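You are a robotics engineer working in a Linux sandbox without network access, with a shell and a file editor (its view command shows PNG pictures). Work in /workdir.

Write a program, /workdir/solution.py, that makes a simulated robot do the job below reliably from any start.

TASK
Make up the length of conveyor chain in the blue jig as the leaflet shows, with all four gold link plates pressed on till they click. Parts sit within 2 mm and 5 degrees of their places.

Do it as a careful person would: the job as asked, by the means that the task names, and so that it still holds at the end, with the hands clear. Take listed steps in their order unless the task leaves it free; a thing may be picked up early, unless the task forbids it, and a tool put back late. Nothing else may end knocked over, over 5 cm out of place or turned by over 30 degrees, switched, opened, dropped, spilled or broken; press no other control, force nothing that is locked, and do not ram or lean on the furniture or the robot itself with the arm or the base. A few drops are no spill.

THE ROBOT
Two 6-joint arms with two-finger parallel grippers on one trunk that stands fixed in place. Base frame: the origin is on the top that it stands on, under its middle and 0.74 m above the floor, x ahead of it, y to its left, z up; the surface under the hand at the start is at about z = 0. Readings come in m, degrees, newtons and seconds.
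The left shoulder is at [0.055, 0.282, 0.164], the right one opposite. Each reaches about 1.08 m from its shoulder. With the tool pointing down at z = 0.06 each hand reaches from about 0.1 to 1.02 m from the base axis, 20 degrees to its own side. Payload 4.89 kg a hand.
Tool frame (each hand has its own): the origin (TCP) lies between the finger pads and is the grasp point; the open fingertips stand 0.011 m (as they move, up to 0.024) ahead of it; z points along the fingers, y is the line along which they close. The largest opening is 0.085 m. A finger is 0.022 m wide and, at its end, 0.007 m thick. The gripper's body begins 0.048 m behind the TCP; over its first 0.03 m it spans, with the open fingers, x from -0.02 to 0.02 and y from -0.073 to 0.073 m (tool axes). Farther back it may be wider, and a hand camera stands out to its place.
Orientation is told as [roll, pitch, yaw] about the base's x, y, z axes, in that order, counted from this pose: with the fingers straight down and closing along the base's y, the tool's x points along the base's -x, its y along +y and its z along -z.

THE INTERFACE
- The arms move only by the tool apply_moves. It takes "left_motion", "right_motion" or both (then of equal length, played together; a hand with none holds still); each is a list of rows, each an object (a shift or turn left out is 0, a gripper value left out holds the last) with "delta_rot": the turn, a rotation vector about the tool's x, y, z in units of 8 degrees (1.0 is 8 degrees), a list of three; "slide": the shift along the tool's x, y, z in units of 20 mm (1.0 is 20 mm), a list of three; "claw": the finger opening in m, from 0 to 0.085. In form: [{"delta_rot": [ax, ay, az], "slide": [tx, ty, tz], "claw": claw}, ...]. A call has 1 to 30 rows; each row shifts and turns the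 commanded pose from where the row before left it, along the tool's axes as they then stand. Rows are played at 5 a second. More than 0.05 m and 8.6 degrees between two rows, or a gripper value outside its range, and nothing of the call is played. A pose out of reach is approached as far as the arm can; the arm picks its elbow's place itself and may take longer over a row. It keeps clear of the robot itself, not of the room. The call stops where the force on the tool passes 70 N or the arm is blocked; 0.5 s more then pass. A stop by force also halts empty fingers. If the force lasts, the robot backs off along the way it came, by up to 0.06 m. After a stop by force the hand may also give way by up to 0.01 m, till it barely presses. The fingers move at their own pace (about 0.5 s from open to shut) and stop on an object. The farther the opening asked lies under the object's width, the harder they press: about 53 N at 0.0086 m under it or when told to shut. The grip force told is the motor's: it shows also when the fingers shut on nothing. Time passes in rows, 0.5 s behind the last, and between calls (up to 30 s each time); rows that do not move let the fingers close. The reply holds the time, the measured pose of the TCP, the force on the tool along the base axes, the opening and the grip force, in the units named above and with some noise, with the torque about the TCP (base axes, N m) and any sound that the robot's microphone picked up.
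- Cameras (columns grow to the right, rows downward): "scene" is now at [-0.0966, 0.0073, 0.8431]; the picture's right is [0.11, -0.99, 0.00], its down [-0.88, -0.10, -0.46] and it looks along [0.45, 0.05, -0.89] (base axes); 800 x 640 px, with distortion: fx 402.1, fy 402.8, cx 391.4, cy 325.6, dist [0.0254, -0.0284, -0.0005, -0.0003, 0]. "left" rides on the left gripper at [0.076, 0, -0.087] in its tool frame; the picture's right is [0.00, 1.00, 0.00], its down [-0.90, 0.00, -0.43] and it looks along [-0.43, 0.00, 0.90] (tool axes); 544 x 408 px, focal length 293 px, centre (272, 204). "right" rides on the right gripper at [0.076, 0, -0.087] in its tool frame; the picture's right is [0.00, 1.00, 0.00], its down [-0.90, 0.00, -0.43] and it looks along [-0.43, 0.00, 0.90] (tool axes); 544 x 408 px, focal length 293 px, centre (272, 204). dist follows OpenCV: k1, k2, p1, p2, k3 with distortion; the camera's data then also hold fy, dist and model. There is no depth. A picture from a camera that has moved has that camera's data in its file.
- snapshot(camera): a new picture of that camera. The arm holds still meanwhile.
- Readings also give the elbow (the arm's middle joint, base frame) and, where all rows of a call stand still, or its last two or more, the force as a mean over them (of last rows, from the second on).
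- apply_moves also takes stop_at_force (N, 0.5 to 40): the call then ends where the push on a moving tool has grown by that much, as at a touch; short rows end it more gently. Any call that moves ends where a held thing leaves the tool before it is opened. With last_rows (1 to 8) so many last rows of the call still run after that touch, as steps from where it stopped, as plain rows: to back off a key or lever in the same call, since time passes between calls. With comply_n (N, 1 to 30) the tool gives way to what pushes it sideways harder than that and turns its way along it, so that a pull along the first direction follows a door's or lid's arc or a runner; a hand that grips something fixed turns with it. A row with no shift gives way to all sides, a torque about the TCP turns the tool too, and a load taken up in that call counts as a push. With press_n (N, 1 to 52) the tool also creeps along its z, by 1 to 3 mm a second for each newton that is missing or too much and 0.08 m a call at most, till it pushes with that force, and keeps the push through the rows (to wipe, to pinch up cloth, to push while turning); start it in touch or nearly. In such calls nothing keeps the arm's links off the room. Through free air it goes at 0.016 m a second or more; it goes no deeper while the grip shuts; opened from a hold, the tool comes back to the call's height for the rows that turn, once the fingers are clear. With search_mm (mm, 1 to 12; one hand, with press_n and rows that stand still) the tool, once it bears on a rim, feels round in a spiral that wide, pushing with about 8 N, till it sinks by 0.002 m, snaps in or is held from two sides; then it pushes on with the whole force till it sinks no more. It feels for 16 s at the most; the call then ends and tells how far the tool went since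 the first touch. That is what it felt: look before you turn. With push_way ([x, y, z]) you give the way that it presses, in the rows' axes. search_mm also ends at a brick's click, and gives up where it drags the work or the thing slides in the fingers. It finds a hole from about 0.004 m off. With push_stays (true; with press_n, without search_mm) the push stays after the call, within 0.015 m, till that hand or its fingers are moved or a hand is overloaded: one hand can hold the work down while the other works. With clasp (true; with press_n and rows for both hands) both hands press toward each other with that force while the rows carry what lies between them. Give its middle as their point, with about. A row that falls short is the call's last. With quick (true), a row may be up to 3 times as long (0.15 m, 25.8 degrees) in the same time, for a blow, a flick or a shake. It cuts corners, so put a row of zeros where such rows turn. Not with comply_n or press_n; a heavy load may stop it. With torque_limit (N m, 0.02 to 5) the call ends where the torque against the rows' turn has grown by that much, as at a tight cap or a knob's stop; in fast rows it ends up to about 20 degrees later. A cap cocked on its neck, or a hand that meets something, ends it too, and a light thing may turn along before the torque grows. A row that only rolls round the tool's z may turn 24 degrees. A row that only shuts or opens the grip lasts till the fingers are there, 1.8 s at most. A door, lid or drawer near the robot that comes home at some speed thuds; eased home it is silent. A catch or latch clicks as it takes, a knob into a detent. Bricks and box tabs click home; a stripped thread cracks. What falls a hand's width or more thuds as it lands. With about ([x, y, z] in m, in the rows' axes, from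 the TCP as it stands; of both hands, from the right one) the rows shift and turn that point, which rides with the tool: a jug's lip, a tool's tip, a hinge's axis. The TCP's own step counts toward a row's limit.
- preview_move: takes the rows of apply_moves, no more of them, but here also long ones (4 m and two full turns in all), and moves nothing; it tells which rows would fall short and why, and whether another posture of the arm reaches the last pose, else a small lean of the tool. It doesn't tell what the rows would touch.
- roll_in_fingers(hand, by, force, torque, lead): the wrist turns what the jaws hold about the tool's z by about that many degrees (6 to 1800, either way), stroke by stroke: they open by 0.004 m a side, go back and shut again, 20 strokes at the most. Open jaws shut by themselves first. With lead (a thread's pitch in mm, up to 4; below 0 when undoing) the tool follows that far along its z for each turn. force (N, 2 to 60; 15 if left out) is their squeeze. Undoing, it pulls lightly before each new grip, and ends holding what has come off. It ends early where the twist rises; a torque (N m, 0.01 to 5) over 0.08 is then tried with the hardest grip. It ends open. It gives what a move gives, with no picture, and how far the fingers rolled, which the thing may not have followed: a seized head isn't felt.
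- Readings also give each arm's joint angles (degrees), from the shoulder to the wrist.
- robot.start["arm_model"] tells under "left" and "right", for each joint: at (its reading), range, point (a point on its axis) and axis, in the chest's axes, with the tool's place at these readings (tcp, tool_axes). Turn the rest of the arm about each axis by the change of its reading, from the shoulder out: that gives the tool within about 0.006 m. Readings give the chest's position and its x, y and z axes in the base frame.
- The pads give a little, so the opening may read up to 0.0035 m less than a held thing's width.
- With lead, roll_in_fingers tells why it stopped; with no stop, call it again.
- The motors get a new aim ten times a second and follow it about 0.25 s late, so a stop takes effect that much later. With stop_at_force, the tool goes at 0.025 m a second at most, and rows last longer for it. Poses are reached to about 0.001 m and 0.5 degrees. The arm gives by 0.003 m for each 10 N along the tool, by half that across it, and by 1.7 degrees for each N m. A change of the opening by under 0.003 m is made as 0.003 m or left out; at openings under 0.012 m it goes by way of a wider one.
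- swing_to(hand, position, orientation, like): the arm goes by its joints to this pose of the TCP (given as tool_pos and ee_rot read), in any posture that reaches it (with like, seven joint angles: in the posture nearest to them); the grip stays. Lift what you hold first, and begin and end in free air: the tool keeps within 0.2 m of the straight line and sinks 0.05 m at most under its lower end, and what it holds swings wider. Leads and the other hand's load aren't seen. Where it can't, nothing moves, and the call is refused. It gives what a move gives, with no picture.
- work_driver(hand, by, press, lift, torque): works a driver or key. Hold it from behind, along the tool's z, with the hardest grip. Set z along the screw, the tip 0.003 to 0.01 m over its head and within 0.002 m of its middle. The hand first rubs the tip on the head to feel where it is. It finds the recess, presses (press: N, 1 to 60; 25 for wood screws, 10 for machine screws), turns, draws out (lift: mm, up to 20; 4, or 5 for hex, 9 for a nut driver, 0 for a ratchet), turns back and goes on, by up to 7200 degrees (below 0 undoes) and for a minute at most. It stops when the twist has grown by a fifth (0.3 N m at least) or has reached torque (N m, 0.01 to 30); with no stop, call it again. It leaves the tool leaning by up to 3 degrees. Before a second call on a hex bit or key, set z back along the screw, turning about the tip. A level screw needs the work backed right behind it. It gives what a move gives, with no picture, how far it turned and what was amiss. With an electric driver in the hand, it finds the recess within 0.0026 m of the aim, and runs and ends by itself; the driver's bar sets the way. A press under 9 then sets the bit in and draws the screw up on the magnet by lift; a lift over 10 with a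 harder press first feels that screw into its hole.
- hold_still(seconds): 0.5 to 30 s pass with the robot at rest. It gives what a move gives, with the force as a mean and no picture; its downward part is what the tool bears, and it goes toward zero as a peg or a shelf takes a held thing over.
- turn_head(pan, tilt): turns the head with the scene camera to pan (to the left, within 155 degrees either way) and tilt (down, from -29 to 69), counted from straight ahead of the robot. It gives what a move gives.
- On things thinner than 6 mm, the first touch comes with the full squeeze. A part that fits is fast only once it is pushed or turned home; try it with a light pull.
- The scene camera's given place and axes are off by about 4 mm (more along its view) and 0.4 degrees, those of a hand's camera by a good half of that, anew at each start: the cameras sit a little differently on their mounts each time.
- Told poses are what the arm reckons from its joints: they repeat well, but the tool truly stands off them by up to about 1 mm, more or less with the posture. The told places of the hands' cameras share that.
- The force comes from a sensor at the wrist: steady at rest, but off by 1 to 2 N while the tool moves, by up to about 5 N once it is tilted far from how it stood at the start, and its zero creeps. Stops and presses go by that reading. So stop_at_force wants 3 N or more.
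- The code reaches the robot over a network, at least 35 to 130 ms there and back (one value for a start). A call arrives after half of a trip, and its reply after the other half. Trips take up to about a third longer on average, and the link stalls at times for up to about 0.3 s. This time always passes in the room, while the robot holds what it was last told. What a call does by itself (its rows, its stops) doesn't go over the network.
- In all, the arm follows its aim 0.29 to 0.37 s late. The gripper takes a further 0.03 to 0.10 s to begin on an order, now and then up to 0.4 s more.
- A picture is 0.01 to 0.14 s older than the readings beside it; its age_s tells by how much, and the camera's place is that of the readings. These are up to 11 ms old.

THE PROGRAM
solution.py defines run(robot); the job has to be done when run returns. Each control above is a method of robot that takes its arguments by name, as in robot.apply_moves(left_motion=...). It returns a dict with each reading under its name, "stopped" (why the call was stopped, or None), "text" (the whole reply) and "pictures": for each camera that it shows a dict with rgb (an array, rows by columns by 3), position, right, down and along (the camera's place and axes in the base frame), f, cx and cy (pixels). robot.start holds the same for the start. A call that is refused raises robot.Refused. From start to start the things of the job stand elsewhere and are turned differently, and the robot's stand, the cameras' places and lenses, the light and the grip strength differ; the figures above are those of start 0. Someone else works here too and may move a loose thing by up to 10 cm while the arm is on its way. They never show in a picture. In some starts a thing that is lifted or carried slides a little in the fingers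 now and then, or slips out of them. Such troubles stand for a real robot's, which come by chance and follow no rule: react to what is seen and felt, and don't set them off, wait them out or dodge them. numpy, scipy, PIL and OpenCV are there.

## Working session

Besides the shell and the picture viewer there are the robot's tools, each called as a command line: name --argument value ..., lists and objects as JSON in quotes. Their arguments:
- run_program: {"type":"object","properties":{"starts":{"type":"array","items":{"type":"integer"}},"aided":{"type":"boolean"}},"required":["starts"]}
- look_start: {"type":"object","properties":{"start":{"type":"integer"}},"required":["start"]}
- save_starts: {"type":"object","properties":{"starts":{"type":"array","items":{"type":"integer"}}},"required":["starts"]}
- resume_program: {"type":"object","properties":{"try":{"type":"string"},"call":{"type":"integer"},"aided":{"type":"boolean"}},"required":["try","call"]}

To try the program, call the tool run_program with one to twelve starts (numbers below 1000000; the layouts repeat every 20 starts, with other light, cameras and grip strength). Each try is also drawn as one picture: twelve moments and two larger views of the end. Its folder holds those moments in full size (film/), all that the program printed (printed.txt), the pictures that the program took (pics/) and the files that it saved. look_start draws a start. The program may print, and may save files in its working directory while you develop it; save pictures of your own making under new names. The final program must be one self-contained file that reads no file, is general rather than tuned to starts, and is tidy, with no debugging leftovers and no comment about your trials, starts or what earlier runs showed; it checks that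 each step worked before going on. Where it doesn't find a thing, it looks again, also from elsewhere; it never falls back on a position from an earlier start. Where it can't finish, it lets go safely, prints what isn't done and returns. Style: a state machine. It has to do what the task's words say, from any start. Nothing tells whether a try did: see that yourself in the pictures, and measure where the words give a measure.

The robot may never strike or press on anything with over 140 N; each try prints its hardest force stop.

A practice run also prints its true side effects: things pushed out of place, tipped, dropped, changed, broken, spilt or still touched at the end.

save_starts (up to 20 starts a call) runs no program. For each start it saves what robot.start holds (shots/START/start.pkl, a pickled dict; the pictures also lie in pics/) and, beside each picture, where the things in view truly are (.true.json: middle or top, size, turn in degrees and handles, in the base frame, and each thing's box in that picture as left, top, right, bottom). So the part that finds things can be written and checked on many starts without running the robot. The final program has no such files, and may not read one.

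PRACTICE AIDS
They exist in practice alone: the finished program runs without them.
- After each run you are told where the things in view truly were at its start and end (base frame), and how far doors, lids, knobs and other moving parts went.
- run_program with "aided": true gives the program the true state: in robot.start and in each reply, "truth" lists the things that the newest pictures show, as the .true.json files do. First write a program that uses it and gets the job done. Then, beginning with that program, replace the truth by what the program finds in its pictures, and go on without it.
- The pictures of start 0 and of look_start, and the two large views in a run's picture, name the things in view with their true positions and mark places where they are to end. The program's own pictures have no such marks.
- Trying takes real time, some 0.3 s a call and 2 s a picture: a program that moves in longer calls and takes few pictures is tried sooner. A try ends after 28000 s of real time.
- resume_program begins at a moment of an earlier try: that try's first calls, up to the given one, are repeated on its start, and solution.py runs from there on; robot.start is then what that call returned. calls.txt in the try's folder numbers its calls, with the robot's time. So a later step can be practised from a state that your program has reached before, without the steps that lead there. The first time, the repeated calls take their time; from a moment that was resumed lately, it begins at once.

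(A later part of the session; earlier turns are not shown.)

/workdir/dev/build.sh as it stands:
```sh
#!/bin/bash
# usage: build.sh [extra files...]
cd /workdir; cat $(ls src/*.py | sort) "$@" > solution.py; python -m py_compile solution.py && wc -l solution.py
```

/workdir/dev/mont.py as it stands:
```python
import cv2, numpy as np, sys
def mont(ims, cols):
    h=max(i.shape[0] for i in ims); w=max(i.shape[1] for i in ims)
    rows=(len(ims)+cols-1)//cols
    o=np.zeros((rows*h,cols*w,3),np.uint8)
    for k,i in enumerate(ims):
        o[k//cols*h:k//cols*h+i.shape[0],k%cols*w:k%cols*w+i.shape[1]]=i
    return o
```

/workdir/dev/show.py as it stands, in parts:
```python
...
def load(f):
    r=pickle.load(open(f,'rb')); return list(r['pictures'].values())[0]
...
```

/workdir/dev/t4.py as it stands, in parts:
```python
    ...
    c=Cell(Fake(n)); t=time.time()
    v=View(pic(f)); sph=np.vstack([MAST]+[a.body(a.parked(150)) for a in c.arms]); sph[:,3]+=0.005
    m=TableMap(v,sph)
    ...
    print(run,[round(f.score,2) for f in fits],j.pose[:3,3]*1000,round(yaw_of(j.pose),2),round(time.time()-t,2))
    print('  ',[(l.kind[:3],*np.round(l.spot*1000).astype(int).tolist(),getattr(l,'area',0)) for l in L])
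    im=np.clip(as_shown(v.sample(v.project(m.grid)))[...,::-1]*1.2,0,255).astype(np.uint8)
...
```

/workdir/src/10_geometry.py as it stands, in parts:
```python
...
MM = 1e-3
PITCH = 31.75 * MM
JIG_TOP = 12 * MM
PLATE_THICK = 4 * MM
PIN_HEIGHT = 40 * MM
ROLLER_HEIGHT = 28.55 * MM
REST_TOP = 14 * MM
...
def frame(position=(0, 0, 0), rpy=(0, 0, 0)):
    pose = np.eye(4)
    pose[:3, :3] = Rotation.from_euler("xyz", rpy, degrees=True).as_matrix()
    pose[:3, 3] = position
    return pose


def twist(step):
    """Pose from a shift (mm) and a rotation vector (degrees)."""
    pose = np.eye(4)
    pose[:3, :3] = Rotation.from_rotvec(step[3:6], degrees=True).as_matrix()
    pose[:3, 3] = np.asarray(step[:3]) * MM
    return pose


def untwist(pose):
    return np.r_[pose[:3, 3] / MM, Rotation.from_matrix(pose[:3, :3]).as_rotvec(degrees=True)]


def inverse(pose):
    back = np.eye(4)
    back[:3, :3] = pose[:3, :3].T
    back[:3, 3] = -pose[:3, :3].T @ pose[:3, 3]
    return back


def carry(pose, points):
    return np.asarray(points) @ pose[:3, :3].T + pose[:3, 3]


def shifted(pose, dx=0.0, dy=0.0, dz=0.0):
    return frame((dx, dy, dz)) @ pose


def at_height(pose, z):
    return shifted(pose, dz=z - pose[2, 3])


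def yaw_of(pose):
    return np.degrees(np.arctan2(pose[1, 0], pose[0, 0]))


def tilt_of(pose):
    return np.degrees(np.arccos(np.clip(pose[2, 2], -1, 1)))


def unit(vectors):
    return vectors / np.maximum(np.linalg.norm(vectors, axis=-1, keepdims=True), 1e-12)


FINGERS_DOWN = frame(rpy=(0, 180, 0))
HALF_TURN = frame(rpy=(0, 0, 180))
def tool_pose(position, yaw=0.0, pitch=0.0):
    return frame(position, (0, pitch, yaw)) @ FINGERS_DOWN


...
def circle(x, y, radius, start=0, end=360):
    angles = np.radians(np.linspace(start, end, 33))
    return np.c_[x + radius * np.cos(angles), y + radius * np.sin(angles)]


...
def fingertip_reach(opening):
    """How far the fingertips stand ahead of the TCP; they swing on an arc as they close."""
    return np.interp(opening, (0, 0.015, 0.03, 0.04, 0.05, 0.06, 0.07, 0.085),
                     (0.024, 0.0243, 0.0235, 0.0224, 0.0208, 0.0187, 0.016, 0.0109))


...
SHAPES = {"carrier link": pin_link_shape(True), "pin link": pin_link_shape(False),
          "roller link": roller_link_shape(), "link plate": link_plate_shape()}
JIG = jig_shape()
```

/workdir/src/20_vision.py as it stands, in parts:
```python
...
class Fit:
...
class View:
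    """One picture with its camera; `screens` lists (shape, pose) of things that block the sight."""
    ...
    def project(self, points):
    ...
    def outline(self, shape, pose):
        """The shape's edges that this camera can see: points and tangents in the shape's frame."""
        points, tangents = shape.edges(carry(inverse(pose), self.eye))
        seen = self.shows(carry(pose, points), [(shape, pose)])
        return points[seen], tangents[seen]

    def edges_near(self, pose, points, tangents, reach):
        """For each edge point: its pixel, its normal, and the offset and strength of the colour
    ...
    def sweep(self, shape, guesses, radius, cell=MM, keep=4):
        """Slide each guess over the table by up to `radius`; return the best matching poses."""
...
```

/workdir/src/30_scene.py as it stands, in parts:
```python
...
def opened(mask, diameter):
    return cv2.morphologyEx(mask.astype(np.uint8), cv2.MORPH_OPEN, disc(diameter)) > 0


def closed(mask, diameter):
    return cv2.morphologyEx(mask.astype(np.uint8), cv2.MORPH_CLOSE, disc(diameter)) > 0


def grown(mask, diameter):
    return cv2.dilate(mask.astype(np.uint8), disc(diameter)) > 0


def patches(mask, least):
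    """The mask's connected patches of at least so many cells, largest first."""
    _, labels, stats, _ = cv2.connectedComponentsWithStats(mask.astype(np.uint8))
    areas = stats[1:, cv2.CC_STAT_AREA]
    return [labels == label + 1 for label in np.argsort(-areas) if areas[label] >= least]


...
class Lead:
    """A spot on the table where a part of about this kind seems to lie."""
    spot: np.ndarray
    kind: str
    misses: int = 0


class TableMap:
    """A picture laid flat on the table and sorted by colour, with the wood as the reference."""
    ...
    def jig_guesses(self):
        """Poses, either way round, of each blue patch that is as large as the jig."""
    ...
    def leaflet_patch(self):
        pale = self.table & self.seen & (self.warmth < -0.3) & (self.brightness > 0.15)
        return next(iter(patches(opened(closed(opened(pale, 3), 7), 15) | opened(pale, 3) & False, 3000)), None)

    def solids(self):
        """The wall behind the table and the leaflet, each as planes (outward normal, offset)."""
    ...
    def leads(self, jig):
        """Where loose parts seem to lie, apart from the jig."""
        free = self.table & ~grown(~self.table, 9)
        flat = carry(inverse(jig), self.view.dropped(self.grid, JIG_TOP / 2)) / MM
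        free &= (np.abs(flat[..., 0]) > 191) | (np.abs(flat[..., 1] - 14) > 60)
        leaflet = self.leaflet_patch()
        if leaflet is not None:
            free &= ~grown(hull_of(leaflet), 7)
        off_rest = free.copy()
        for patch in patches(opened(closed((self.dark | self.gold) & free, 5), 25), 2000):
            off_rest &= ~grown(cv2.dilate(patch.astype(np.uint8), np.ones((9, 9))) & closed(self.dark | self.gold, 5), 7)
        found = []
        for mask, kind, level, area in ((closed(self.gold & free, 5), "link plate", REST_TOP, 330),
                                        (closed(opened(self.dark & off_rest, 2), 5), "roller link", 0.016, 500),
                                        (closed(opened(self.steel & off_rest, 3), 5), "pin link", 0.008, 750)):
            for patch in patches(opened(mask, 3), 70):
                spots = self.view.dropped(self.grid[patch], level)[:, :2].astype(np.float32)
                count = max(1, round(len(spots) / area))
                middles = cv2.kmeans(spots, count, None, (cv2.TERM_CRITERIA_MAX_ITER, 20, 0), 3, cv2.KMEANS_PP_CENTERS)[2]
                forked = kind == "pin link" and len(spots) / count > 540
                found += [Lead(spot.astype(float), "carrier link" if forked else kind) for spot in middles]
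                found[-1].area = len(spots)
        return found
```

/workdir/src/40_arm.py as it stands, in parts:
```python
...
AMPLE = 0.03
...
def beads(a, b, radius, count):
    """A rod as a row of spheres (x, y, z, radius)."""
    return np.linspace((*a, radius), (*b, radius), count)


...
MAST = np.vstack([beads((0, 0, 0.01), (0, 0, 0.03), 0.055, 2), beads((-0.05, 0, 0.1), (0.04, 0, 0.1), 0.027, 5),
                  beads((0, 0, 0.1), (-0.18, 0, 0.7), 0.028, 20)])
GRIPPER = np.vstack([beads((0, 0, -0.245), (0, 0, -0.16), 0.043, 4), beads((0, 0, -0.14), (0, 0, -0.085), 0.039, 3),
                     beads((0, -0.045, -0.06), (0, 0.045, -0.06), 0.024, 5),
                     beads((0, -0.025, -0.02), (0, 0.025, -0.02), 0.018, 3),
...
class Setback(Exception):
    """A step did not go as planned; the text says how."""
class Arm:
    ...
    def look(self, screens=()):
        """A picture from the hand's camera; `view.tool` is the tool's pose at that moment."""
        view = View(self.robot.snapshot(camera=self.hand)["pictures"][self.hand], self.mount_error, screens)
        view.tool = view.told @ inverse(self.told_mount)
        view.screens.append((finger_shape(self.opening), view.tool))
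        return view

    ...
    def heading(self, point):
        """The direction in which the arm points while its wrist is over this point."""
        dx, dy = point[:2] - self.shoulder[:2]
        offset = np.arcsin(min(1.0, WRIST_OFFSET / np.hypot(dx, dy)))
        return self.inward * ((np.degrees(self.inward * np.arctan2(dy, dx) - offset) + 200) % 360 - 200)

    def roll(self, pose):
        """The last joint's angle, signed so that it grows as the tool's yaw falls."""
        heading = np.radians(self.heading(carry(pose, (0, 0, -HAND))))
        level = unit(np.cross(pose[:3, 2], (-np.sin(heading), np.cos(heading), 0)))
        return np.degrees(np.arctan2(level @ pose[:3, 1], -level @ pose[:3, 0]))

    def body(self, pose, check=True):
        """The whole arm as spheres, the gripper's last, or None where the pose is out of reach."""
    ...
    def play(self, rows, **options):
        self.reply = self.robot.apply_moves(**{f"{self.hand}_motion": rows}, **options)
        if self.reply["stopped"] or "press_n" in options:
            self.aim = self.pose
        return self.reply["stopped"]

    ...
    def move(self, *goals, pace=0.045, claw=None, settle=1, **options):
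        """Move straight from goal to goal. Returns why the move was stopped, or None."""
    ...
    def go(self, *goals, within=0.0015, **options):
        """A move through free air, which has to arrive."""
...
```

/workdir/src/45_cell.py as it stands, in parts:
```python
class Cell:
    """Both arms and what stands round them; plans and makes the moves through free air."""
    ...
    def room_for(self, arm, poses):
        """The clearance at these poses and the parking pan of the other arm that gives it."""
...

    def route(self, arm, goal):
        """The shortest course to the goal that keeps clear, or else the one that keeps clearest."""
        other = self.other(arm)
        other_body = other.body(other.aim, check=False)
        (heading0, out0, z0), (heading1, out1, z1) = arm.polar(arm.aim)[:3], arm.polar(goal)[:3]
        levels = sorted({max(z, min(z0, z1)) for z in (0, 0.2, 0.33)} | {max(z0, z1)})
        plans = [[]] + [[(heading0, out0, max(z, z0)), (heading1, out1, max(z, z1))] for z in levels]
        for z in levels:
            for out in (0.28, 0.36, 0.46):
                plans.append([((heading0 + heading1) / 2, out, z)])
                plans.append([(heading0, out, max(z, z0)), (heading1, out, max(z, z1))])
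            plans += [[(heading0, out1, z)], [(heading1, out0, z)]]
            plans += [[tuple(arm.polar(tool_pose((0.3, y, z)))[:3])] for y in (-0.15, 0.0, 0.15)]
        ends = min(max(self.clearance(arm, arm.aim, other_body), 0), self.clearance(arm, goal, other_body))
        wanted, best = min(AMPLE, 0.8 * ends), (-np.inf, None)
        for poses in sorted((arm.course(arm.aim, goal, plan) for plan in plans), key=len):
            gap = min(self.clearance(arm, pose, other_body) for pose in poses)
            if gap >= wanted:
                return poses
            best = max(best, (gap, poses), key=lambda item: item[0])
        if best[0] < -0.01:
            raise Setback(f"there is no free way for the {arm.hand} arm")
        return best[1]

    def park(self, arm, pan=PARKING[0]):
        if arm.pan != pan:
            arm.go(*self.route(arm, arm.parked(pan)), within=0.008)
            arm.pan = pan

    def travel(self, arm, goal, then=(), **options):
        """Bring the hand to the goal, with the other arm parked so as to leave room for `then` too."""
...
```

View /workdir/dev/a.png

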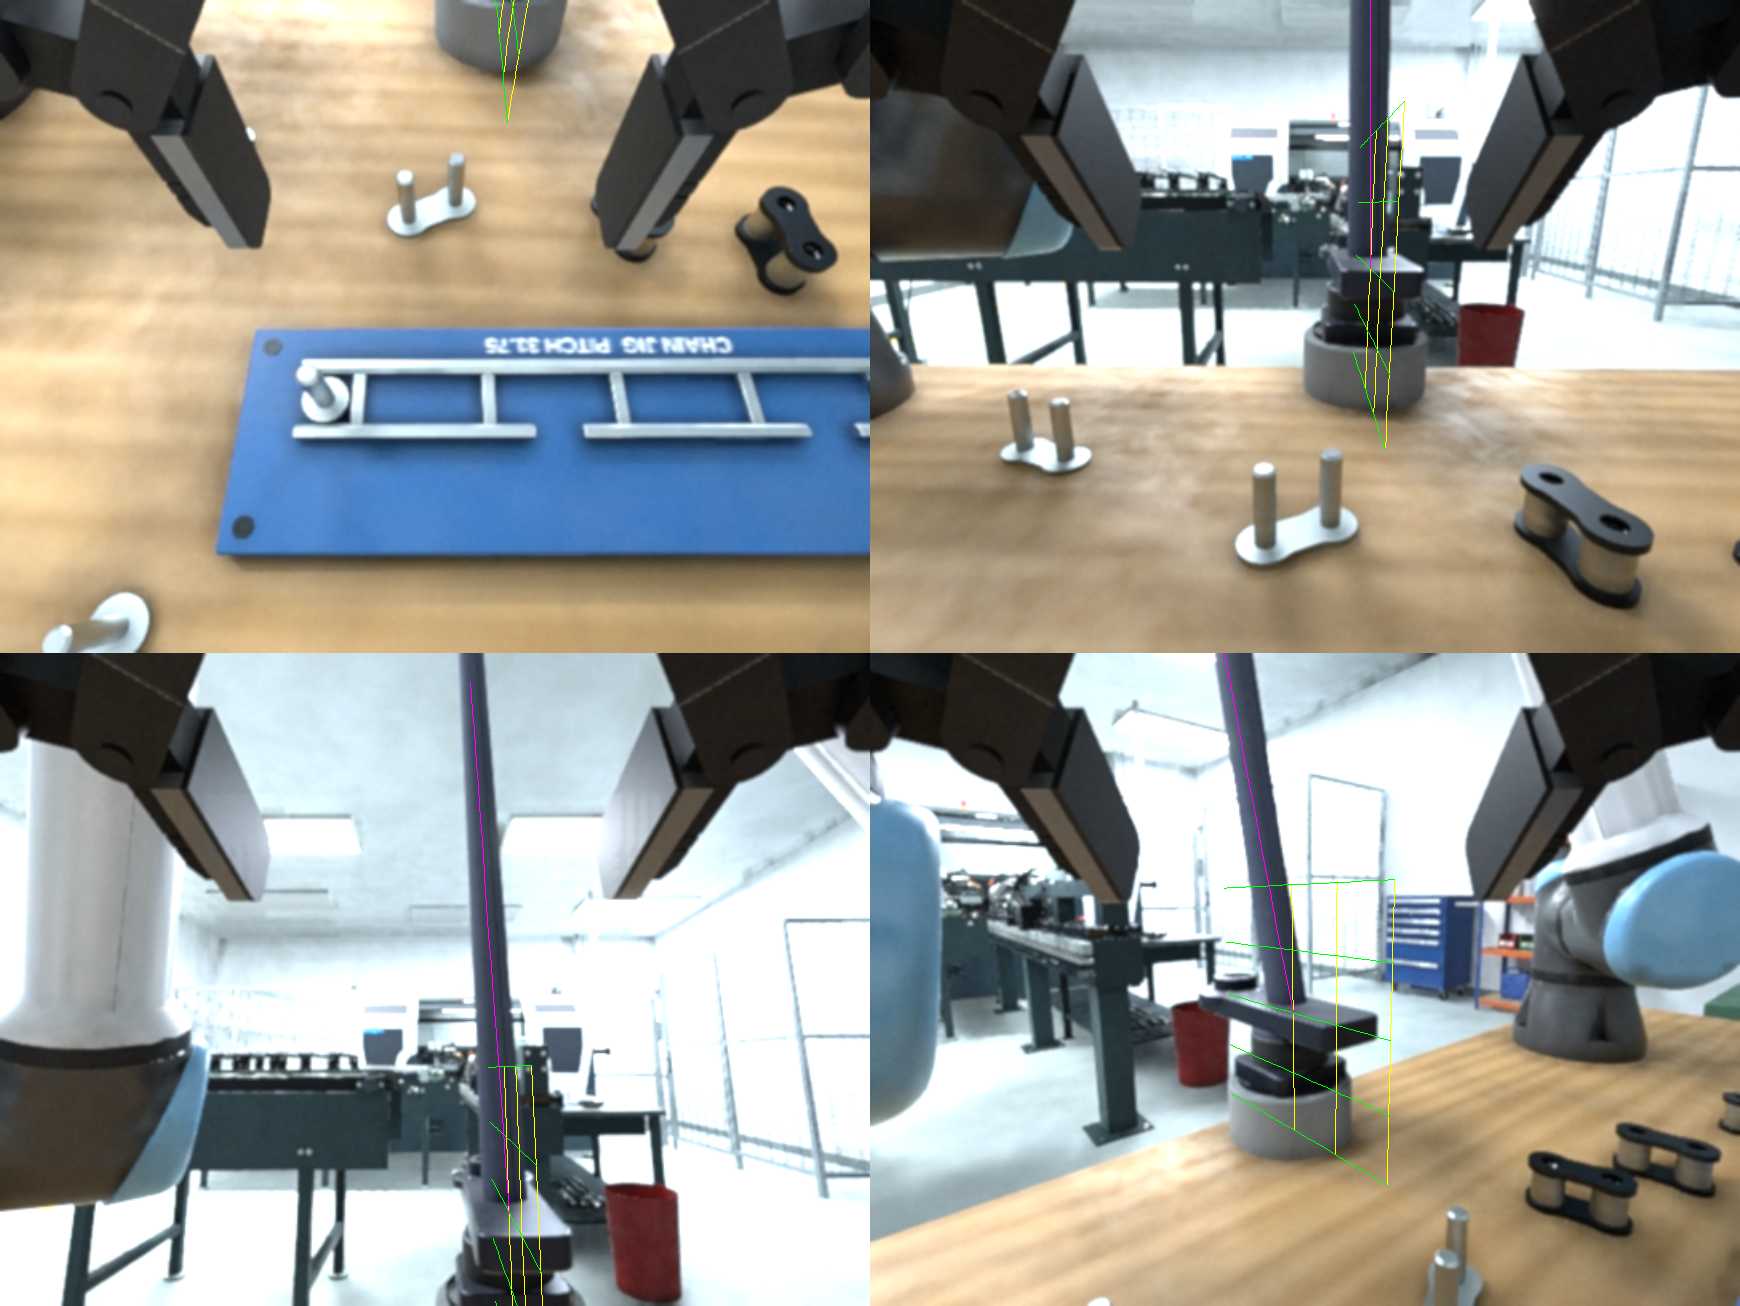

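```bash
cd /workdir; python - <<'E'
s=open('src/40_arm.py').read()
a=s.index('MAST = '); b=s.index('GRIPPER = ')
s=s[:a]+'''MAST = np.vstack([beads((0, 0, 0.01), (0, 0, 0.03), 0.053, 2), beads((0, 0, 0.1), (-0.18, 0, 0.7), 0.022, 24),
                  [(0, 0, 0.06, 0.042)], beads((-0.12, -0.013, 0.1), (0.06, -0.013, 0.1), 0.014, 13),
                  beads((-0.12, 0.013, 0.1), (0.06, 0.013, 0.1), 0.014, 13)])
'''+s[b:]
s=s.replace("beads((0, -0.045, -0.06), (0, 0.045, -0.06), 0.024, 5)","beads((0, -0.05, -0.06), (0, 0.05, -0.06), 0.022, 7)")
open('src/40_arm.py','w').write(s)
s=open('src/30_scene.py').read()
s=s.replace("opened(closed(opened(pale, 3), 7), 15) | opened(pale, 3) & False","opened(closed(opened(pale, 3), 5), 9)")
s=s.replace('''        for patch in patches(opened(closed((self.dark | self.gold) & free, 5), 25), 2000):
            off_rest &= ~grown(cv2.dilate(patch.astype(np.uint8), np.ones((9, 9))) & closed(self.dark | self.gold, 5), 7)
''','''        for patch in patches(opened(closed((self.dark | grown(self.gold, 7)) & free, 5), 25), 2000):
            box = cv2.boxPoints(cv2.minAreaRect(cv2.findNonZero(patch.astype(np.uint8))))
            off_rest &= ~grown(cv2.fillConvexPoly(np.zeros(patch.shape, np.uint8), box.round().astype(int), 1), 7)
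''')
s=s.replace('''                found += [Lead(spot.astype(float), "carrier link" if forked else kind) for spot in middles]
                found[-1].area = len(spots)
''','''                found += [Lead(spot.astype(float), "carrier link" if forked else kind, int(len(spots) < 0.4 * area))
                          for spot in middles]
''')
s=s.replace('''    """A spot on the table where a part of about this kind seems to lie."""
    spot: np.ndarray
    kind: str
    misses: int = 0''','''    """A spot on the table where a part of about this kind seems to lie."""
    spot: np.ndarray
    kind: str
    doubt: int = 0''')
open('src/30_scene.py','w').write(s)
E
sed -i "s/getattr(l,'area',0)/l.doubt/; s/sph\[:,3\]+=0.005/sph[:,3]+=0.01/" dev/t4.py; python dev/t4.py 005_start{1,2,3,4}
cat > src/50_grips.py <<'E'

# ---------------------------------------------------------------------------------- grips and seats

HOVER = 0.085
CARRY = 0.064


@dataclass(frozen=True)
class Grip:
    """How the fingers take a part: closing across it or (turn 90) along it, where it is `width`
    wide, with its point at the height `level` lying `depth` behind the fingertips."""
    turn: float
    width: float
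    level: float
    depth: float
    lean: float = 0.0

    def tool(self, part, flip):
        return (part @ frame((0, 0, self.level), (0, self.lean, self.turn + flip)) @ FINGERS_DOWN
                @ frame((0, 0, self.depth - fingertip_reach(self.width))))


BY_THE_PINS = [Grip(90, 0.0413, 0.030, 0.010, lean) for lean in (0, -20, 20, -35, 35)]
GRIPS = {"carrier link": BY_THE_PINS, "pin link": BY_THE_PINS,
         "roller link": [Grip(0, 0.023, 0.026, 0.024)] + [Grip(0, 0.023, 0.026, 0.008, lean) for lean in (-20, 20, -35, 35)],
         "link plate": [Grip(0, 0.023, 0.002, 0.0017)]}


@dataclass(eq=False)
class Seat:
    """Where one part belongs in the jig."""
    kind: str
    number: int
    pitches: int
    z: float
    filled: bool = False

    def __str__(self):
        return f"{self.kind} {self.number}"

    def pose(self, jig):
        return jig @ frame((self.pitches * PITCH, 0, self.z))

    def poses(self, jig):
        """The seat's pose either way round, except for a carrier link, whose fork has one way."""
        return [self.pose(jig)] + [self.pose(jig) @ HALF_TURN] * (self.kind != "carrier link")


def seats_in_order():
    layers = (("carrier link", (-3, 1), JIG_TOP), ("pin link", (-1, 3), JIG_TOP),
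              ("roller link", (-4, -2, 0, 2, 4), JIG_TOP + PLATE_THICK),
              ("link plate", (-3, -1, 1, 3), JIG_TOP + PLATE_THICK + ROLLER_HEIGHT))
    return [Seat(kind, number, pitches, z) for kind, places, z in layers for number, pitches in enumerate(places, 1)]
E
cat > dev/t6.py <<'E'
from core import *
import time
class Fake:
    def __init__(s,n): s.start=pickle.load(open(f'/workdir/shots/{n}/start.pkl','rb'))
def truth(n):
    T={}
    for f in glob.glob(f'/workdir/shots/{n}/pics/*.true.json'):
        for t in json.load(open(f))['things']: T[(t['name'],*t['centre'])]=t
    return list(T.values())
def leaf(t):
    R=frame((*t['centre'][:2],0),(0,0,t['yaw'])); w=R[:2,0]; fr=-R[:2,1]; p=R[:2,3]+fr*0.0965
    lean=unit(np.array([*fr,.5]))
    return np.array([[*lean,lean[:2]@p],[0,0,1,.27],[*w,0,w@p+.215],[*-w,0,-w@p+.215]])
def part_pose(t): 
    P=frame((*t['centre'][:2],t['foot_top_z'][0]),(0,0,t['yaw']))
    return P@frame((0,-0.023,0)) if t['name']=='carrier link' else P
if __name__=='__main__':
  for n in range(20):
    c=Cell(Fake(n)); T=truth(n)
    c.solids=[leaf(t) for t in T if t['name']=='leaflet']+[np.array([[-1,0,0,-0.78]])]
    for t in T:
        if t['name'] not in GRIPS: continue
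        P=part_pose(t); best={}
        for g in GRIPS[t['name']]:
            for a in c.arms:
                for flip in (0,180):
                    G=g.tool(P,flip); gap,pan=c.room_for(a,[G,at_height(G,HOVER),shifted(G,dz=CARRY)])
                    if gap>best.get(abs(g.lean),(-2,))[0]: best[abs(g.lean)]=(round(float(gap),3),a.hand,flip,pan)
            if best[0][0]>=0.025: break
        if best[0][0]<0.025: print(n,t['name'],t['centre'],t['yaw'],best)
E
python dev/t6.py
```

```text
005_start1 [0.55, 0.86] [317.13  40.2   -0.01] -89.84 0.46
   [('lin', 466, 66, 0), ('lin', 481, -50, 0), ('lin', 474, 7, 0), ('lin', 490, -108, 0), ('rol', 378, 411, 0), ('rol', 175, 186, 0), ('rol', 66, 243, 0), ('rol', 181, 83, 0), ('rol', 488, 149, 0), ('car', 361, -378, 0), ('car', 228, -312, 0), ('pin', 453, -237, 0), ('pin', 195, -61, 0)]
005_start2 [0.44, 0.83] [307.7  -57.25   0.24] -89.81 0.44
   [('lin', 449, -73, 0), ('lin', 444, 44, 0), ('lin', 450, -133, 0), ('lin', 446, -15, 0), ('rol', 313, 307, 0), ('rol', 524, 301, 0), ('rol', 237, 60, 0), ('rol', 491, 178, 0), ('rol', 142, -79, 0), ('car', 380, -267, 0), ('car', 325, -405, 0), ('pin', 461, -299, 0), ('pin', 242, -132, 0)]
005_start3 [0.52, 0.9] [311.79 -60.02   0.04] -89.89 0.46
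   [('lin', 454, 129, 0), ('lin', 464, 70, 0), ('lin', 474, 12, 0), ('lin', 481, -45, 0), ('rol', 455, 222, 0), ('rol', 268, 331, 0), ('rol', 222, 3, 0), ('rol', 313, 200, 0), ('rol', 362, 276, 0), ('car', 515, -461, 0), ('car', 297, -314, 0), ('pin', 422, -371, 0), ('pin', 174, -285, 0)]
005_start4 [0.5, 0.87] [266.39 139.57   0.24] -89.84 0.44
   [('lin', 449, 259, 0), ('lin', 433, 84, 0), ('lin', 439, 142, 0), ('lin', 444, 200, 0), ('rol', 273, 572, 0), ('rol', 343, 398, 0), ('rol', 346, 475, 0), ('rol', 189, 411, 0), ('rol', 105, 192, 0), ('car', 355, -248, 0), ('car', 253, -139, 0), ('pin', 86, -139, 0), ('pin', 97, -51, 1)]
4 pin link [0.093, -0.042, 0.02] 75.0 {0: (-0.001, 'right', 0, 150), 20: (0.012, 'left', 180, 150), 35: (0.013, 'right', 0, 150)}
10 pin link [0.2, -0.421, 0.02] -112.0 {0: (0.02, 'left', 180, 165), 20: (-0.019, 'left', 180, 150), 35: (-0.051, 'left', 0, 150)}
11 roller link [0.13, -0.039, 0.014] -137.0 {0.0: (0.004, 'left', 180, 150), 20: (0.019, 'right', 0, 150), 35: (0.03, 'left', 0, 150)}
16 roller link [0.12, 0.013, 0.014] -126.0 {0.0: (0.002, 'left', 180, 150), 20: (0.02, 'left', 180, 150), 35: (0.022, 'left', 0, 150)}
17 roller link [0.526, 0.123, 0.014] 87.0 {0.0: (0.024, 'left', 180, 150), 20: (0.03, 'right', 180, 150), 35: (0.027, 'left', 0, 150)}
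17 roller link [0.115, 0.062, 0.014] -140.0 {0.0: (0.008, 'left', 0, 150), 20: (0.03, 'right', 0, 150), 35: (0.03, 'right', 0, 150)}
18 roller link [0.12, 0.04, 0.014] -100.0 {0.0: (0.004, 'right', 0, 150), 20: (0.026, 'right', 0, 150), 35: (0.027, 'right', 180, 150)}
```

```bash
cd /workdir; cat > src/60_measure.py <<'E'

# ---------------------------------------------------------------------------------- measuring

SURE = 0.62


def best_of(fits):
    return max(fits, key=lambda fit: fit.score, default=Fit(np.eye(4), 0.0, 0))


def calibrate(cell, arm, jig):
    """Look at the jig from all round, and solve for its pose and for the camera's mounting error."""
    stations = [jig @ frame((along, 0, HOVER), (0, lean, 90 + turn)) @ FINGERS_DOWN
                for along, turn, lean in ((0, 0, 0), (0, 0, -30), (0.1, 90, 0), (-0.1, -90, 0), (0, 180, 0))]
    sightings = []
    for station in sorted(stations, key=lambda pose: -arm.inward * arm.roll(pose)):
        if cell.room_for(arm, [station])[0] < 0.01:
            continue
        cell.travel(arm, station, claw=0.085)
        view = arm.look()
        fit = best_of(view.fit(JIG, guess, (5, 5, 5, 2, 2, 2)) for guess in view.sweep(JIG, [jig], 0.025, keep=3))
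        dbg("jig", view, JIG, fit)  # DBG
        if fit.score > SURE:
            points = view.outline(JIG, fit.pose)[0]
            sightings.append((view, points, view.project(carry(fit.pose, points))))
    if len(sightings) < 3:
        raise Setback(f"the {arm.hand} camera did not get a clear sight of the jig")
    level = frame((*jig[:2, 3], 0), (0, 0, yaw_of(jig)))

    def misfit(step):
        misses = [0.15 * step / (3, 3, 3, 0.4, 0.4, 0.4, 50, 50, 1, 0.2, 0.2, 10)]
        for view, points, pixels in sightings:
            view.pose = view.told @ twist(step[:6])
            misses.append((view.project(carry(level @ twist(step[6:]), points)) - pixels).ravel() / len(points) ** 0.5)
        return np.concatenate(misses)

    solution = least_squares(misfit, np.zeros(12), diff_step=1e-4, x_scale=1.0)
    print("calib", arm.hand, solution.x[:6], (level @ twist(solution.x[6:]))[:3, 3] / MM, solution.x[9:], np.sqrt(2 * solution.cost / len(sightings)))  # DBG
    if np.sqrt(2 * solution.cost / len(sightings)) > 1.5:
        raise Setback(f"the {arm.hand} camera's sights of the jig do not agree")
    arm.mount_error, arm.jig = twist(solution.x[:6]), level @ twist(solution.x[6:])


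LYING_FREE = (3, 3, 0.5, 0.2, 0.2, 6)


def find_upright(view, kind, spot, table, radius):
    """The best fit of a part of this kind that stands upright near the spot."""
    shape, fits = SHAPES[kind], []
    for level in (REST_TOP, 0) if kind == "link plate" else (0,):
        turns = range(0, 360 if kind == "carrier link" else 180, 8)
        guesses = [frame((*spot, table + level), (0, 0, turn)) for turn in turns]
        fits += [view.fit(shape, guess, LYING_FREE) for guess in view.sweep(shape, guesses, radius)]
    return best_of(fits)


def find_in_hand(view, kind, grip, held):
    """How a part sits in the fingers; it may have slid or swung between the pads."""
    shape = SHAPES[kind]
    slack = (0.4, 2, 2, 4, 0.5, 2) if grip.turn else (2, 0.4, 2, 0.5, 4, 0.7)
    fit = view.fit(shape, view.tool @ held, slack)
    if fit.score < 0.7:
        pad = frame((0, 0, fingertip_reach(grip.width) - grip.depth / 2))
        slides = [view.tool @ pad @ twist((dx, 0, dz, 0, swing, 0)) @ inverse(pad) @ held
                  for dx in (-6, -3, 0, 3, 6) for dz in (-3, 0, 3, 6, 9) for swing in (-16, -8, 0, 8, 16)]
        rough = sorted((view.fit(shape, guess, slack, (4,)) for guess in slides), key=lambda fit: -fit.score)
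        fit = best_of([fit] + [view.fit(shape, guess.pose, slack) for guess in rough[:6]])
    return fit
E
cat > src/70_job.py <<'E'

# ---------------------------------------------------------------------------------- the job

FINGER_PLAY = 0.008


class Job:
    """The state machine: each state is a method that returns the next state, or None at the end."""

    def __init__(self, robot):
        self.robot = robot
        self.cell = Cell(robot)
        self.seats = seats_in_order()
        self.jig = None
        self.leads = []
        self.arm = self.cell.arms[0]
        self.seat = self.lead = self.part = self.grip = self.flip = self.held = self.goal = None

    def run(self):
        state = self.rise
        while state:
            print(f"[{self.arm.reply['time']}] {state.__name__} {self.seat}")  # DBG
            try:
                state = state()
            except (Setback, self.robot.Refused) as trouble:
                print(f"{self.seat or 'preparing'}: {trouble}")
                state = None

    def placed(self, arm):
        return [(SHAPES[seat.kind], seat.pose(arm.jig)) for seat in self.seats if seat.filled]

    # getting ready

    def rise(self):
        for arm in self.cell.arms:
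            arm.go(at_height(arm.aim, max(arm.aim[2, 3], 0.34)), within=0.008)
        self.robot.turn_head(pan=0, tilt=66)
        return self.survey

    def survey(self):
        for arm in sorted(self.cell.arms, key=lambda arm: arm.pan is not None):
            self.cell.park(arm)
        view = View(self.robot.snapshot(camera="scene")["pictures"]["scene"])
        table = TableMap(view, self.cell.spheres())
        if self.jig is None:
            fit = best_of(view.fit(JIG, guess, (10, 10, 0.5, 0.2, 0.2, 3)) for guess in table.jig_guesses())
            if fit.score < SURE:
                raise Setback("the jig is not to be seen")
            self.jig = fit.pose
        self.cell.solids = table.solids()
        self.leads = table.leads(self.jig)
        print([(l.kind[:3], *np.round(l.spot * 1000).astype(int).tolist(), l.doubt) for l in self.leads])  # DBG
        return self.calibrate

    def calibrate(self):
        for arm in self.cell.arms[::-1]:
            if arm.jig is None:
                calibrate(self.cell, arm, self.jig)
        return self.choose

    # one part after the other

    def choose(self):
        self.seat = next((seat for seat in self.seats if not seat.filled), None)
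        if self.seat is None:
            return self.finish
        leads = [lead for lead in self.leads if lead.kind == self.seat.kind]
        if not leads:
            raise Setback("no such part is to be seen")
        self.lead = min(leads, key=lambda lead: (lead.doubt, np.linalg.norm(lead.spot - self.seat.pose(self.jig)[:2, 3])))
        self.leads.remove(self.lead)
        return self.locate

    def locate(self):
        spot, options = self.lead.spot, []
        for arm in self.cell.arms:
            for turn in range(-135, 136, 45):
                pose = tool_pose((*spot, 0.11), arm.heading(spot) + turn) @ frame((-0.025, 0, 0))
                options.append((self.cell.effort(arm, [pose]), arm, pose))
        _, self.arm, pose = min(options, key=lambda option: option[0])
        self.cell.travel(self.arm, pose, claw=0.085)
        view = self.arm.look()
        fit = find_upright(view, self.seat.kind, spot, self.arm.jig[2, 3], 0.035)
        dbg("locate", view, SHAPES[self.seat.kind], fit)  # DBG
        if fit.score < SURE:
            return self.survey
        self.part = fit.pose
        return self.approach

    def approach(self):
        options = []
        for grip in GRIPS[self.seat.kind]:
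            for arm in self.cell.arms:
                for flip in (0, 180):
                    grasp = grip.tool(self.part, flip)
                    effort = self.cell.effort(arm, [at_height(grasp, HOVER), grasp, shifted(grasp, dz=CARRY)])
                    effort += min(self.cell.crowding(arm, [grip.tool(seat, flip)]) for seat in self.seat.poses(arm.jig))
                    options.append((effort + 2 * bool(grip.lean) + abs(grip.lean) / 30, arm, grip, flip))
            if min(option[0] for option in options) < 2:
                break
        effort, self.arm, self.grip, self.flip = min(options, key=lambda option: option[0])
        print("grip", effort, self.arm.hand, self.grip, self.flip)  # DBG
        grasp = self.grip.tool(self.part, self.flip)
        self.cell.travel(self.arm, at_height(grasp, HOVER), [grasp], claw=0.085)
        view, shape = self.arm.look(), SHAPES[self.seat.kind]
        fit = best_of(view.fit(shape, guess, LYING_FREE) for guess in [self.part, *view.sweep(shape, [self.part], 0.006, keep=2)])
        dbg("approach", view, shape, fit, self.part)  # DBG
        if fit.score < SURE:
            return self.survey
        self.part = fit.pose
        return self.pick

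    def pick(self):
        arm, grip = self.arm, self.grip
        grasp = grip.tool(self.part, self.flip)
        arm.go(at_height(grasp, HOVER - 0.01), claw=grip.width + FINGER_PLAY, settle=2)
        if arm.move(shifted(grasp, dz=0.002), pace=0.005, stop_at_force=5):
            raise Setback("the fingers met something on the way down")
        if self.seat.kind == "link plate":
            stopped = arm.move(shifted(grasp, dz=-0.004), pace=0.001, stop_at_force=4)
            print("touch", stopped, (arm.pose[2, 3] - grasp[2, 3]) / MM, arm.force, arm.opening)  # DBG
            grasp = at_height(grasp, arm.pose[2, 3] + 0.0006)
        arm.move(grasp)
        print("at", untwist(inverse(grasp) @ arm.pose), arm.force)  # DBG
        arm.grip(0)
        print("gripped", arm.opening, arm.squeeze, arm.force, untwist(inverse(grasp) @ arm.pose))  # DBG
        if abs(arm.opening + 0.001 - grip.width) > 0.004:
            raise Setback("the fingers did not get hold of it")
        self.held = inverse(grip.tool(np.eye(4), self.flip))
        arm.go(shifted(arm.aim, dz=CARRY - self.part[2, 3]), pace=0.02, within=0.004)
        view = arm.look()  # DBG
        dbg("lifted", view, SHAPES[self.seat.kind], find_in_hand(view, self.seat.kind, self.grip, self.held), view.tool @ self.held)  # DBG
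        return self.bring

    def bring(self):
        arm = self.arm
        goals = [seat @ inverse(self.held) for seat in self.seat.poses(arm.jig)]
        goal = min(goals, key=lambda goal: self.cell.effort(arm, [goal]))
        self.goal = goal @ self.held
        self.cell.travel(arm, shifted(goal, dz=CARRY - self.seat.z), [goal])
        return self.align

    def align(self):
        view = self.arm.look()
        fit = find_in_hand(view, self.seat.kind, self.grip, self.held)
        dbg("held", view, SHAPES[self.seat.kind], fit, view.tool @ self.held)  # DBG
        if fit.score < 0.5:
            raise Setback("it is not to be made out in the fingers")
        self.held = inverse(view.tool) @ fit.pose
        return self.insert

    def insert(self):
        arm, seat = self.arm, self.seat
        home = self.goal @ inverse(self.held)
        mouth = 0.019 if self.grip.turn else JIG_TOP + PIN_HEIGHT
        arm.go(shifted(home, dz=CARRY - seat.z), within=0.0005)
        if arm.move(shifted(home, dz=mouth + 0.003 - seat.z), pace=0.005, stop_at_force=5):
            raise Setback("it met something on the way down")
        print("mouth", untwist(inverse(self.goal) @ arm.pose @ self.held), arm.force)  # DBG
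        stopped = arm.move(shifted(home, dz=-0.002), pace=0.002, stop_at_force=6)
        print("down", stopped, untwist(inverse(self.goal) @ arm.pose @ self.held), arm.force, arm.reply["text"][-200:] if "click" in arm.reply["text"] else "")  # DBG
        if seat.kind == "link plate":
            return self.press
        if arm.pose[2, 3] - home[2, 3] > 0.0025:
            arm.play([{}, {}], press_n=8, search_mm=2.5)
            print("search", untwist(inverse(self.goal) @ arm.pose @ self.held), arm.force, arm.reply["text"])  # DBG
        return self.release

    def press(self):
        arm = self.arm
        for force in (15, 30, 50):
            arm.play([{}] * 6, press_n=force)
            print("press", force, untwist(inverse(self.goal) @ arm.pose @ self.held), arm.force, arm.opening, [l for l in arm.reply["text"].split("\n") if not l.startswith(("left", "right", "chest", "head"))])  # DBG
            if "click" in arm.reply["text"]:
                break
        return self.release

    def release(self):
        arm = self.arm
        arm.grip(self.grip.width + FINGER_PLAY)
        arm.go(at_height(arm.aim, HOVER + 0.01), pace=0.02, within=0.004)
        arm.grip(0.085)
        view = arm.look(self.placed(arm))
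        fit = view.fit(SHAPES[self.seat.kind], self.goal, (1, 1, 1, 1, 1, 2))
        dbg("placed", view, SHAPES[self.seat.kind], fit, self.goal)  # DBG
        self.seat.filled = True
        return self.choose

    def finish(self):
        for arm in sorted(self.cell.arms, key=lambda arm: arm.pan is not None):
            self.cell.park(arm)
        return None


def run(robot):
    Job(robot).run()
E
python - <<'E'
s=open('/workdir/src/45_cell.py').read()
s=s.replace('''    def route(self''','''    def crowding(self, arm, poses):
        """A cost that grows as the room at these poses runs out; infinite where there is none."""
        gap = self.room_for(arm, poses)[0]
        return np.inf if gap < 0 else 5 * (1 - gap / AMPLE) ** 3

    def effort(self, arm, poses):
        """A cost for going to these poses, which favours room, the arm in use and a small turn."""
        turn = abs(arm.roll(poses[0]) - arm.roll(arm.aim))
        return self.crowding(arm, poses) + 0.6 * (arm.pan is not None) + turn / 600 + (arm.roll(poses[0]) / 250) ** 4

    def spheres(self):
        """The whole robot as it stands, a little enlarged."""
        return np.vstack([MAST] + [arm.body(arm.pose, check=False) for arm in self.arms]) + (0, 0, 0, 0.01)

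    def route(self''')
open('/workdir/src/45_cell.py','w').write(s)
E
cat > dev/dbg.py <<'E'


np.set_printoptions(precision=2, suppress=True, linewidth=200)
DBG_N = [0]


def dbg(tag, view, shape, fit, ref=None):
    DBG_N[0] += 1
    print(f"  #{DBG_N[0]} {tag} score {fit.score:.2f} n {fit.count} at", fit.pose[:3, 3] / MM, f"yaw {yaw_of(fit.pose):.1f} tilt {tilt_of(fit.pose):.1f}",
          "" if ref is None else untwist(inverse(ref) @ fit.pose))
    im = view.image[..., ::-1]
    im = cv2.resize(np.clip(im * 130 / np.percentile(im, 70), 0, 255).astype(np.uint8), None, fx=2, fy=2, interpolation=cv2.INTER_CUBIC)
    P, T = view.outline(shape, fit.pose)
    c = view.size / 2
    if len(P):
        px, n, o, s = view.edges_near(fit.pose, P, T, 1.5)
        c = (px.min(0) + px.max(0)) / 2
        for u, a, b in zip(px, o, s):
            cv2.circle(im, tuple(np.round((u + .5) * 2 - .5).astype(int)), 1, (0, 255, 0) if abs(a) < .75 and b > 1.2 * view.faint else (0, 0, 255), -1)
    if shape is not JIG and fit.score > 0.5:
        x, y = ((np.clip(c, 100, view.size - 100) - 100) * 2).astype(int)
        im = im[y:y + 400, x:x + 400]
    else:
        im = cv2.resize(im, (533, 400), interpolation=cv2.INTER_AREA)
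    im = np.ascontiguousarray(im[::-1, ::-1])
    cv2.putText(im, f"{DBG_N[0]} {tag} {fit.score:.2f}", (5, 18), 0, 0.6, (0, 255, 255), 2)
    cv2.imwrite(f"d{DBG_N[0]:03d}_{tag}.jpg", im)
E
dev/build.sh dev/dbg.py
```

```text
1136 solution.py
```

run_program --starts '[0]'

```text
start 0: the program ran to its end; ended at 477 s after 285 calls; force stops 0; side effects: none; picture: runs/006_start0/film.png
truly, at the start (base frame, m): roller link middle [0.195, 0.066, 0.014], turned 16.0 degrees; roller link middle [0.217, 0.149, 0.014], turned -173.0 degrees; roller link middle [0.615, 0.288, 0.014], turned 36.0 degrees; roller link middle [0.253, 0.268, 0.014], turned -24.0 degrees; roller link middle [0.347, 0.426, 0.014], turned 41.0 degrees; carrier link middle [0.433, -0.18, 0.02], turned -48.0 degrees; pin link middle [0.118, -0.201, 0.02], turned 69.0 degrees; carrier link middle [0.259, -0.345, 0.02], turned 175.0 degrees; pin link middle [0.185, -0.052, 0.02], turned -65.0 degrees; link plate middle [0.491, 0.15, 0.016], turned -3.0 degrees; link plate middle [0.489, 0.092, 0.016], turned -3.0 degrees; link plate middle [0.486, 0.034, 0.016], turned -3.0 degrees; link plate middle [0.483, -0.024, 0.016], turned -3.0 degrees; leaflet middle [0.677, -0.07, 0.133], turned -92.0 degrees; plate rest middle [0.487, 0.063, 0.007], turned -93.0 degrees
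truly, at the end (base frame, m): roller link middle [0.309, 0.103, 0.03], turned 90.0 degrees; roller link middle [0.31, 0.167, 0.03], turned -89.0 degrees; roller link middle [0.309, -0.024, 0.03], turned 90.0 degrees; roller link middle [0.309, 0.039, 0.03], turned -91.0 degrees; roller link middle [0.31, -0.087, 0.03], turned 91.0 degrees; carrier link middle [0.333, 0.134, 0.032], turned -92.0 degrees; pin link middle [0.309, -0.055, 0.032], turned 90.0 degrees; carrier link middle [0.332, 0.008, 0.032], turned -90.0 degrees; pin link middle [0.309, 0.071, 0.032], turned -90.0 degrees; link plate middle [0.31, 0.135, 0.047], turned 88.0 degrees; link plate middle [0.483, -0.024, 0.016], turned -3.0 degrees; plate rest middle [0.487, 0.063, 0.007], turned -93.0 degrees; leaflet middle [0.677, -0.07, 0.133], turned -92.0 degrees
-3.5, 89.8]
right_force: [0.5, -1.2, 0.2]
right_mean force: [0.17, -1.58, 1.74]
right_moment: [0.11, 0.07, 0.0]
right_grip_width: 0.0238
right_gripper_force: 52.9
right_joint angles: [32.3, 4.6, 0.0, 136.7, 143.3, 87.2, -57.5]
right_elbow: [0.0851, -0.3959, 0.5879]
right joints allow a turn about the tool's z of: [230.0, -110.0]
the right tool went since the first touch: [0.0026, 0.0003, -0.0334]
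chest position: [-0.0, 0.0, 0.1639]
chest axes: [[1.0, 0.0, 0.0], [0.0, 1.0, 0.0], [0.0, 0.0, 1.0]]
head pan, tilt: [0.0, 66.0]
stopped in row 2 (right hand): it sank and bears again, or is held from two sides; the commanded pose is now the measured one
[431.9] release roller link 5
  #55 placed score 0.62 n 189 at [308.69 -87.92  15.3 ] yaw 90.8 tilt 0.1 [-0.08 -0.04 -0.36  0.02  0.03  0.83]
[435.9] choose roller link 5
[435.9] locate link plate 1
  #56 locate score 0.98 n 116 at [490.14 149.2   13.57] yaw -2.7 tilt 0.0 
[438.9] approach link plate 1
grip 0.14828683517137312 right Grip(turn=0, width=0.023, level=0.002, depth=0.0017, lean=0.0) 0
  #57 approach score 0.98 n 116 at [489.75 149.24  13.62] yaw -2.7 tilt 0.0 [-0.39  0.01  0.04  0.    0.   -0.06]
[442.5] pick link plate 1
touch stopped in row 6 (right hand): the force on the tool changed by as much as was asked; the commanded pose now lies on the row's line, as far along as the tool got -0.489118812744542 [-0.2 -0.3  0.7] 0.0316
at [-0.06 -0.13  0.5   0.   -0.1   0.07] [ 0.  -0.4  0.8]
gripped 0.0238 52.5 [-0.3 -0.5  1.2] [ 0.04 -0.14 -0.1   0.    0.    0.07]
  #58 lifted score 0.87 n 106 at [489.54 148.5   64.41] yaw -0.1 tilt 0.1 [-0.07 -0.03  0.13  0.09  0.05  2.74]
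[452.1] bring link plate 1
[459.4] align link plate 1
  #59 held score 0.85 n 106 at [306.65 134.31  63.49] yaw 92.4 tilt 0.3 [-0.06  0.01  0.06  0.05 -0.11  2.74]
[459.4] insert link plate 1
mouth [-0.52 -0.38 10.58 -0.16 -0.35  0.03] [-0.3  0.2 -0.5]
down stopped in row 8 (right hand): the force on the tool changed by as much as was asked; the commanded pose now lies on the row's line, as far along as the tool got [-0.36 -1.18  2.28 -0.15 -0.25  0.03] [ 0.5 -0.4  1.6] 
[467.9] press link plate 1
press 15 [-0.16 -1.48  1.78 -0.15 -0.25  0.03] [-1.5 -3.2 14.3] 0.0238 ['time: 469.8']
press 30 [ 0.47 -1.33 -1.12 -0.27 -0.55  0.33] [-4.7 -5.8 30.5] 0.0215 ['time: 471.7', 'heard: snap']
press 50 [ 0.81 -1.27 -2.22 -0.37 -0.64  0.33] [ -8.8 -11.6  49. ] 0.0215 ['time: 473.6']
[473.6] release link plate 1
link plate 1: the right arm fell short
```

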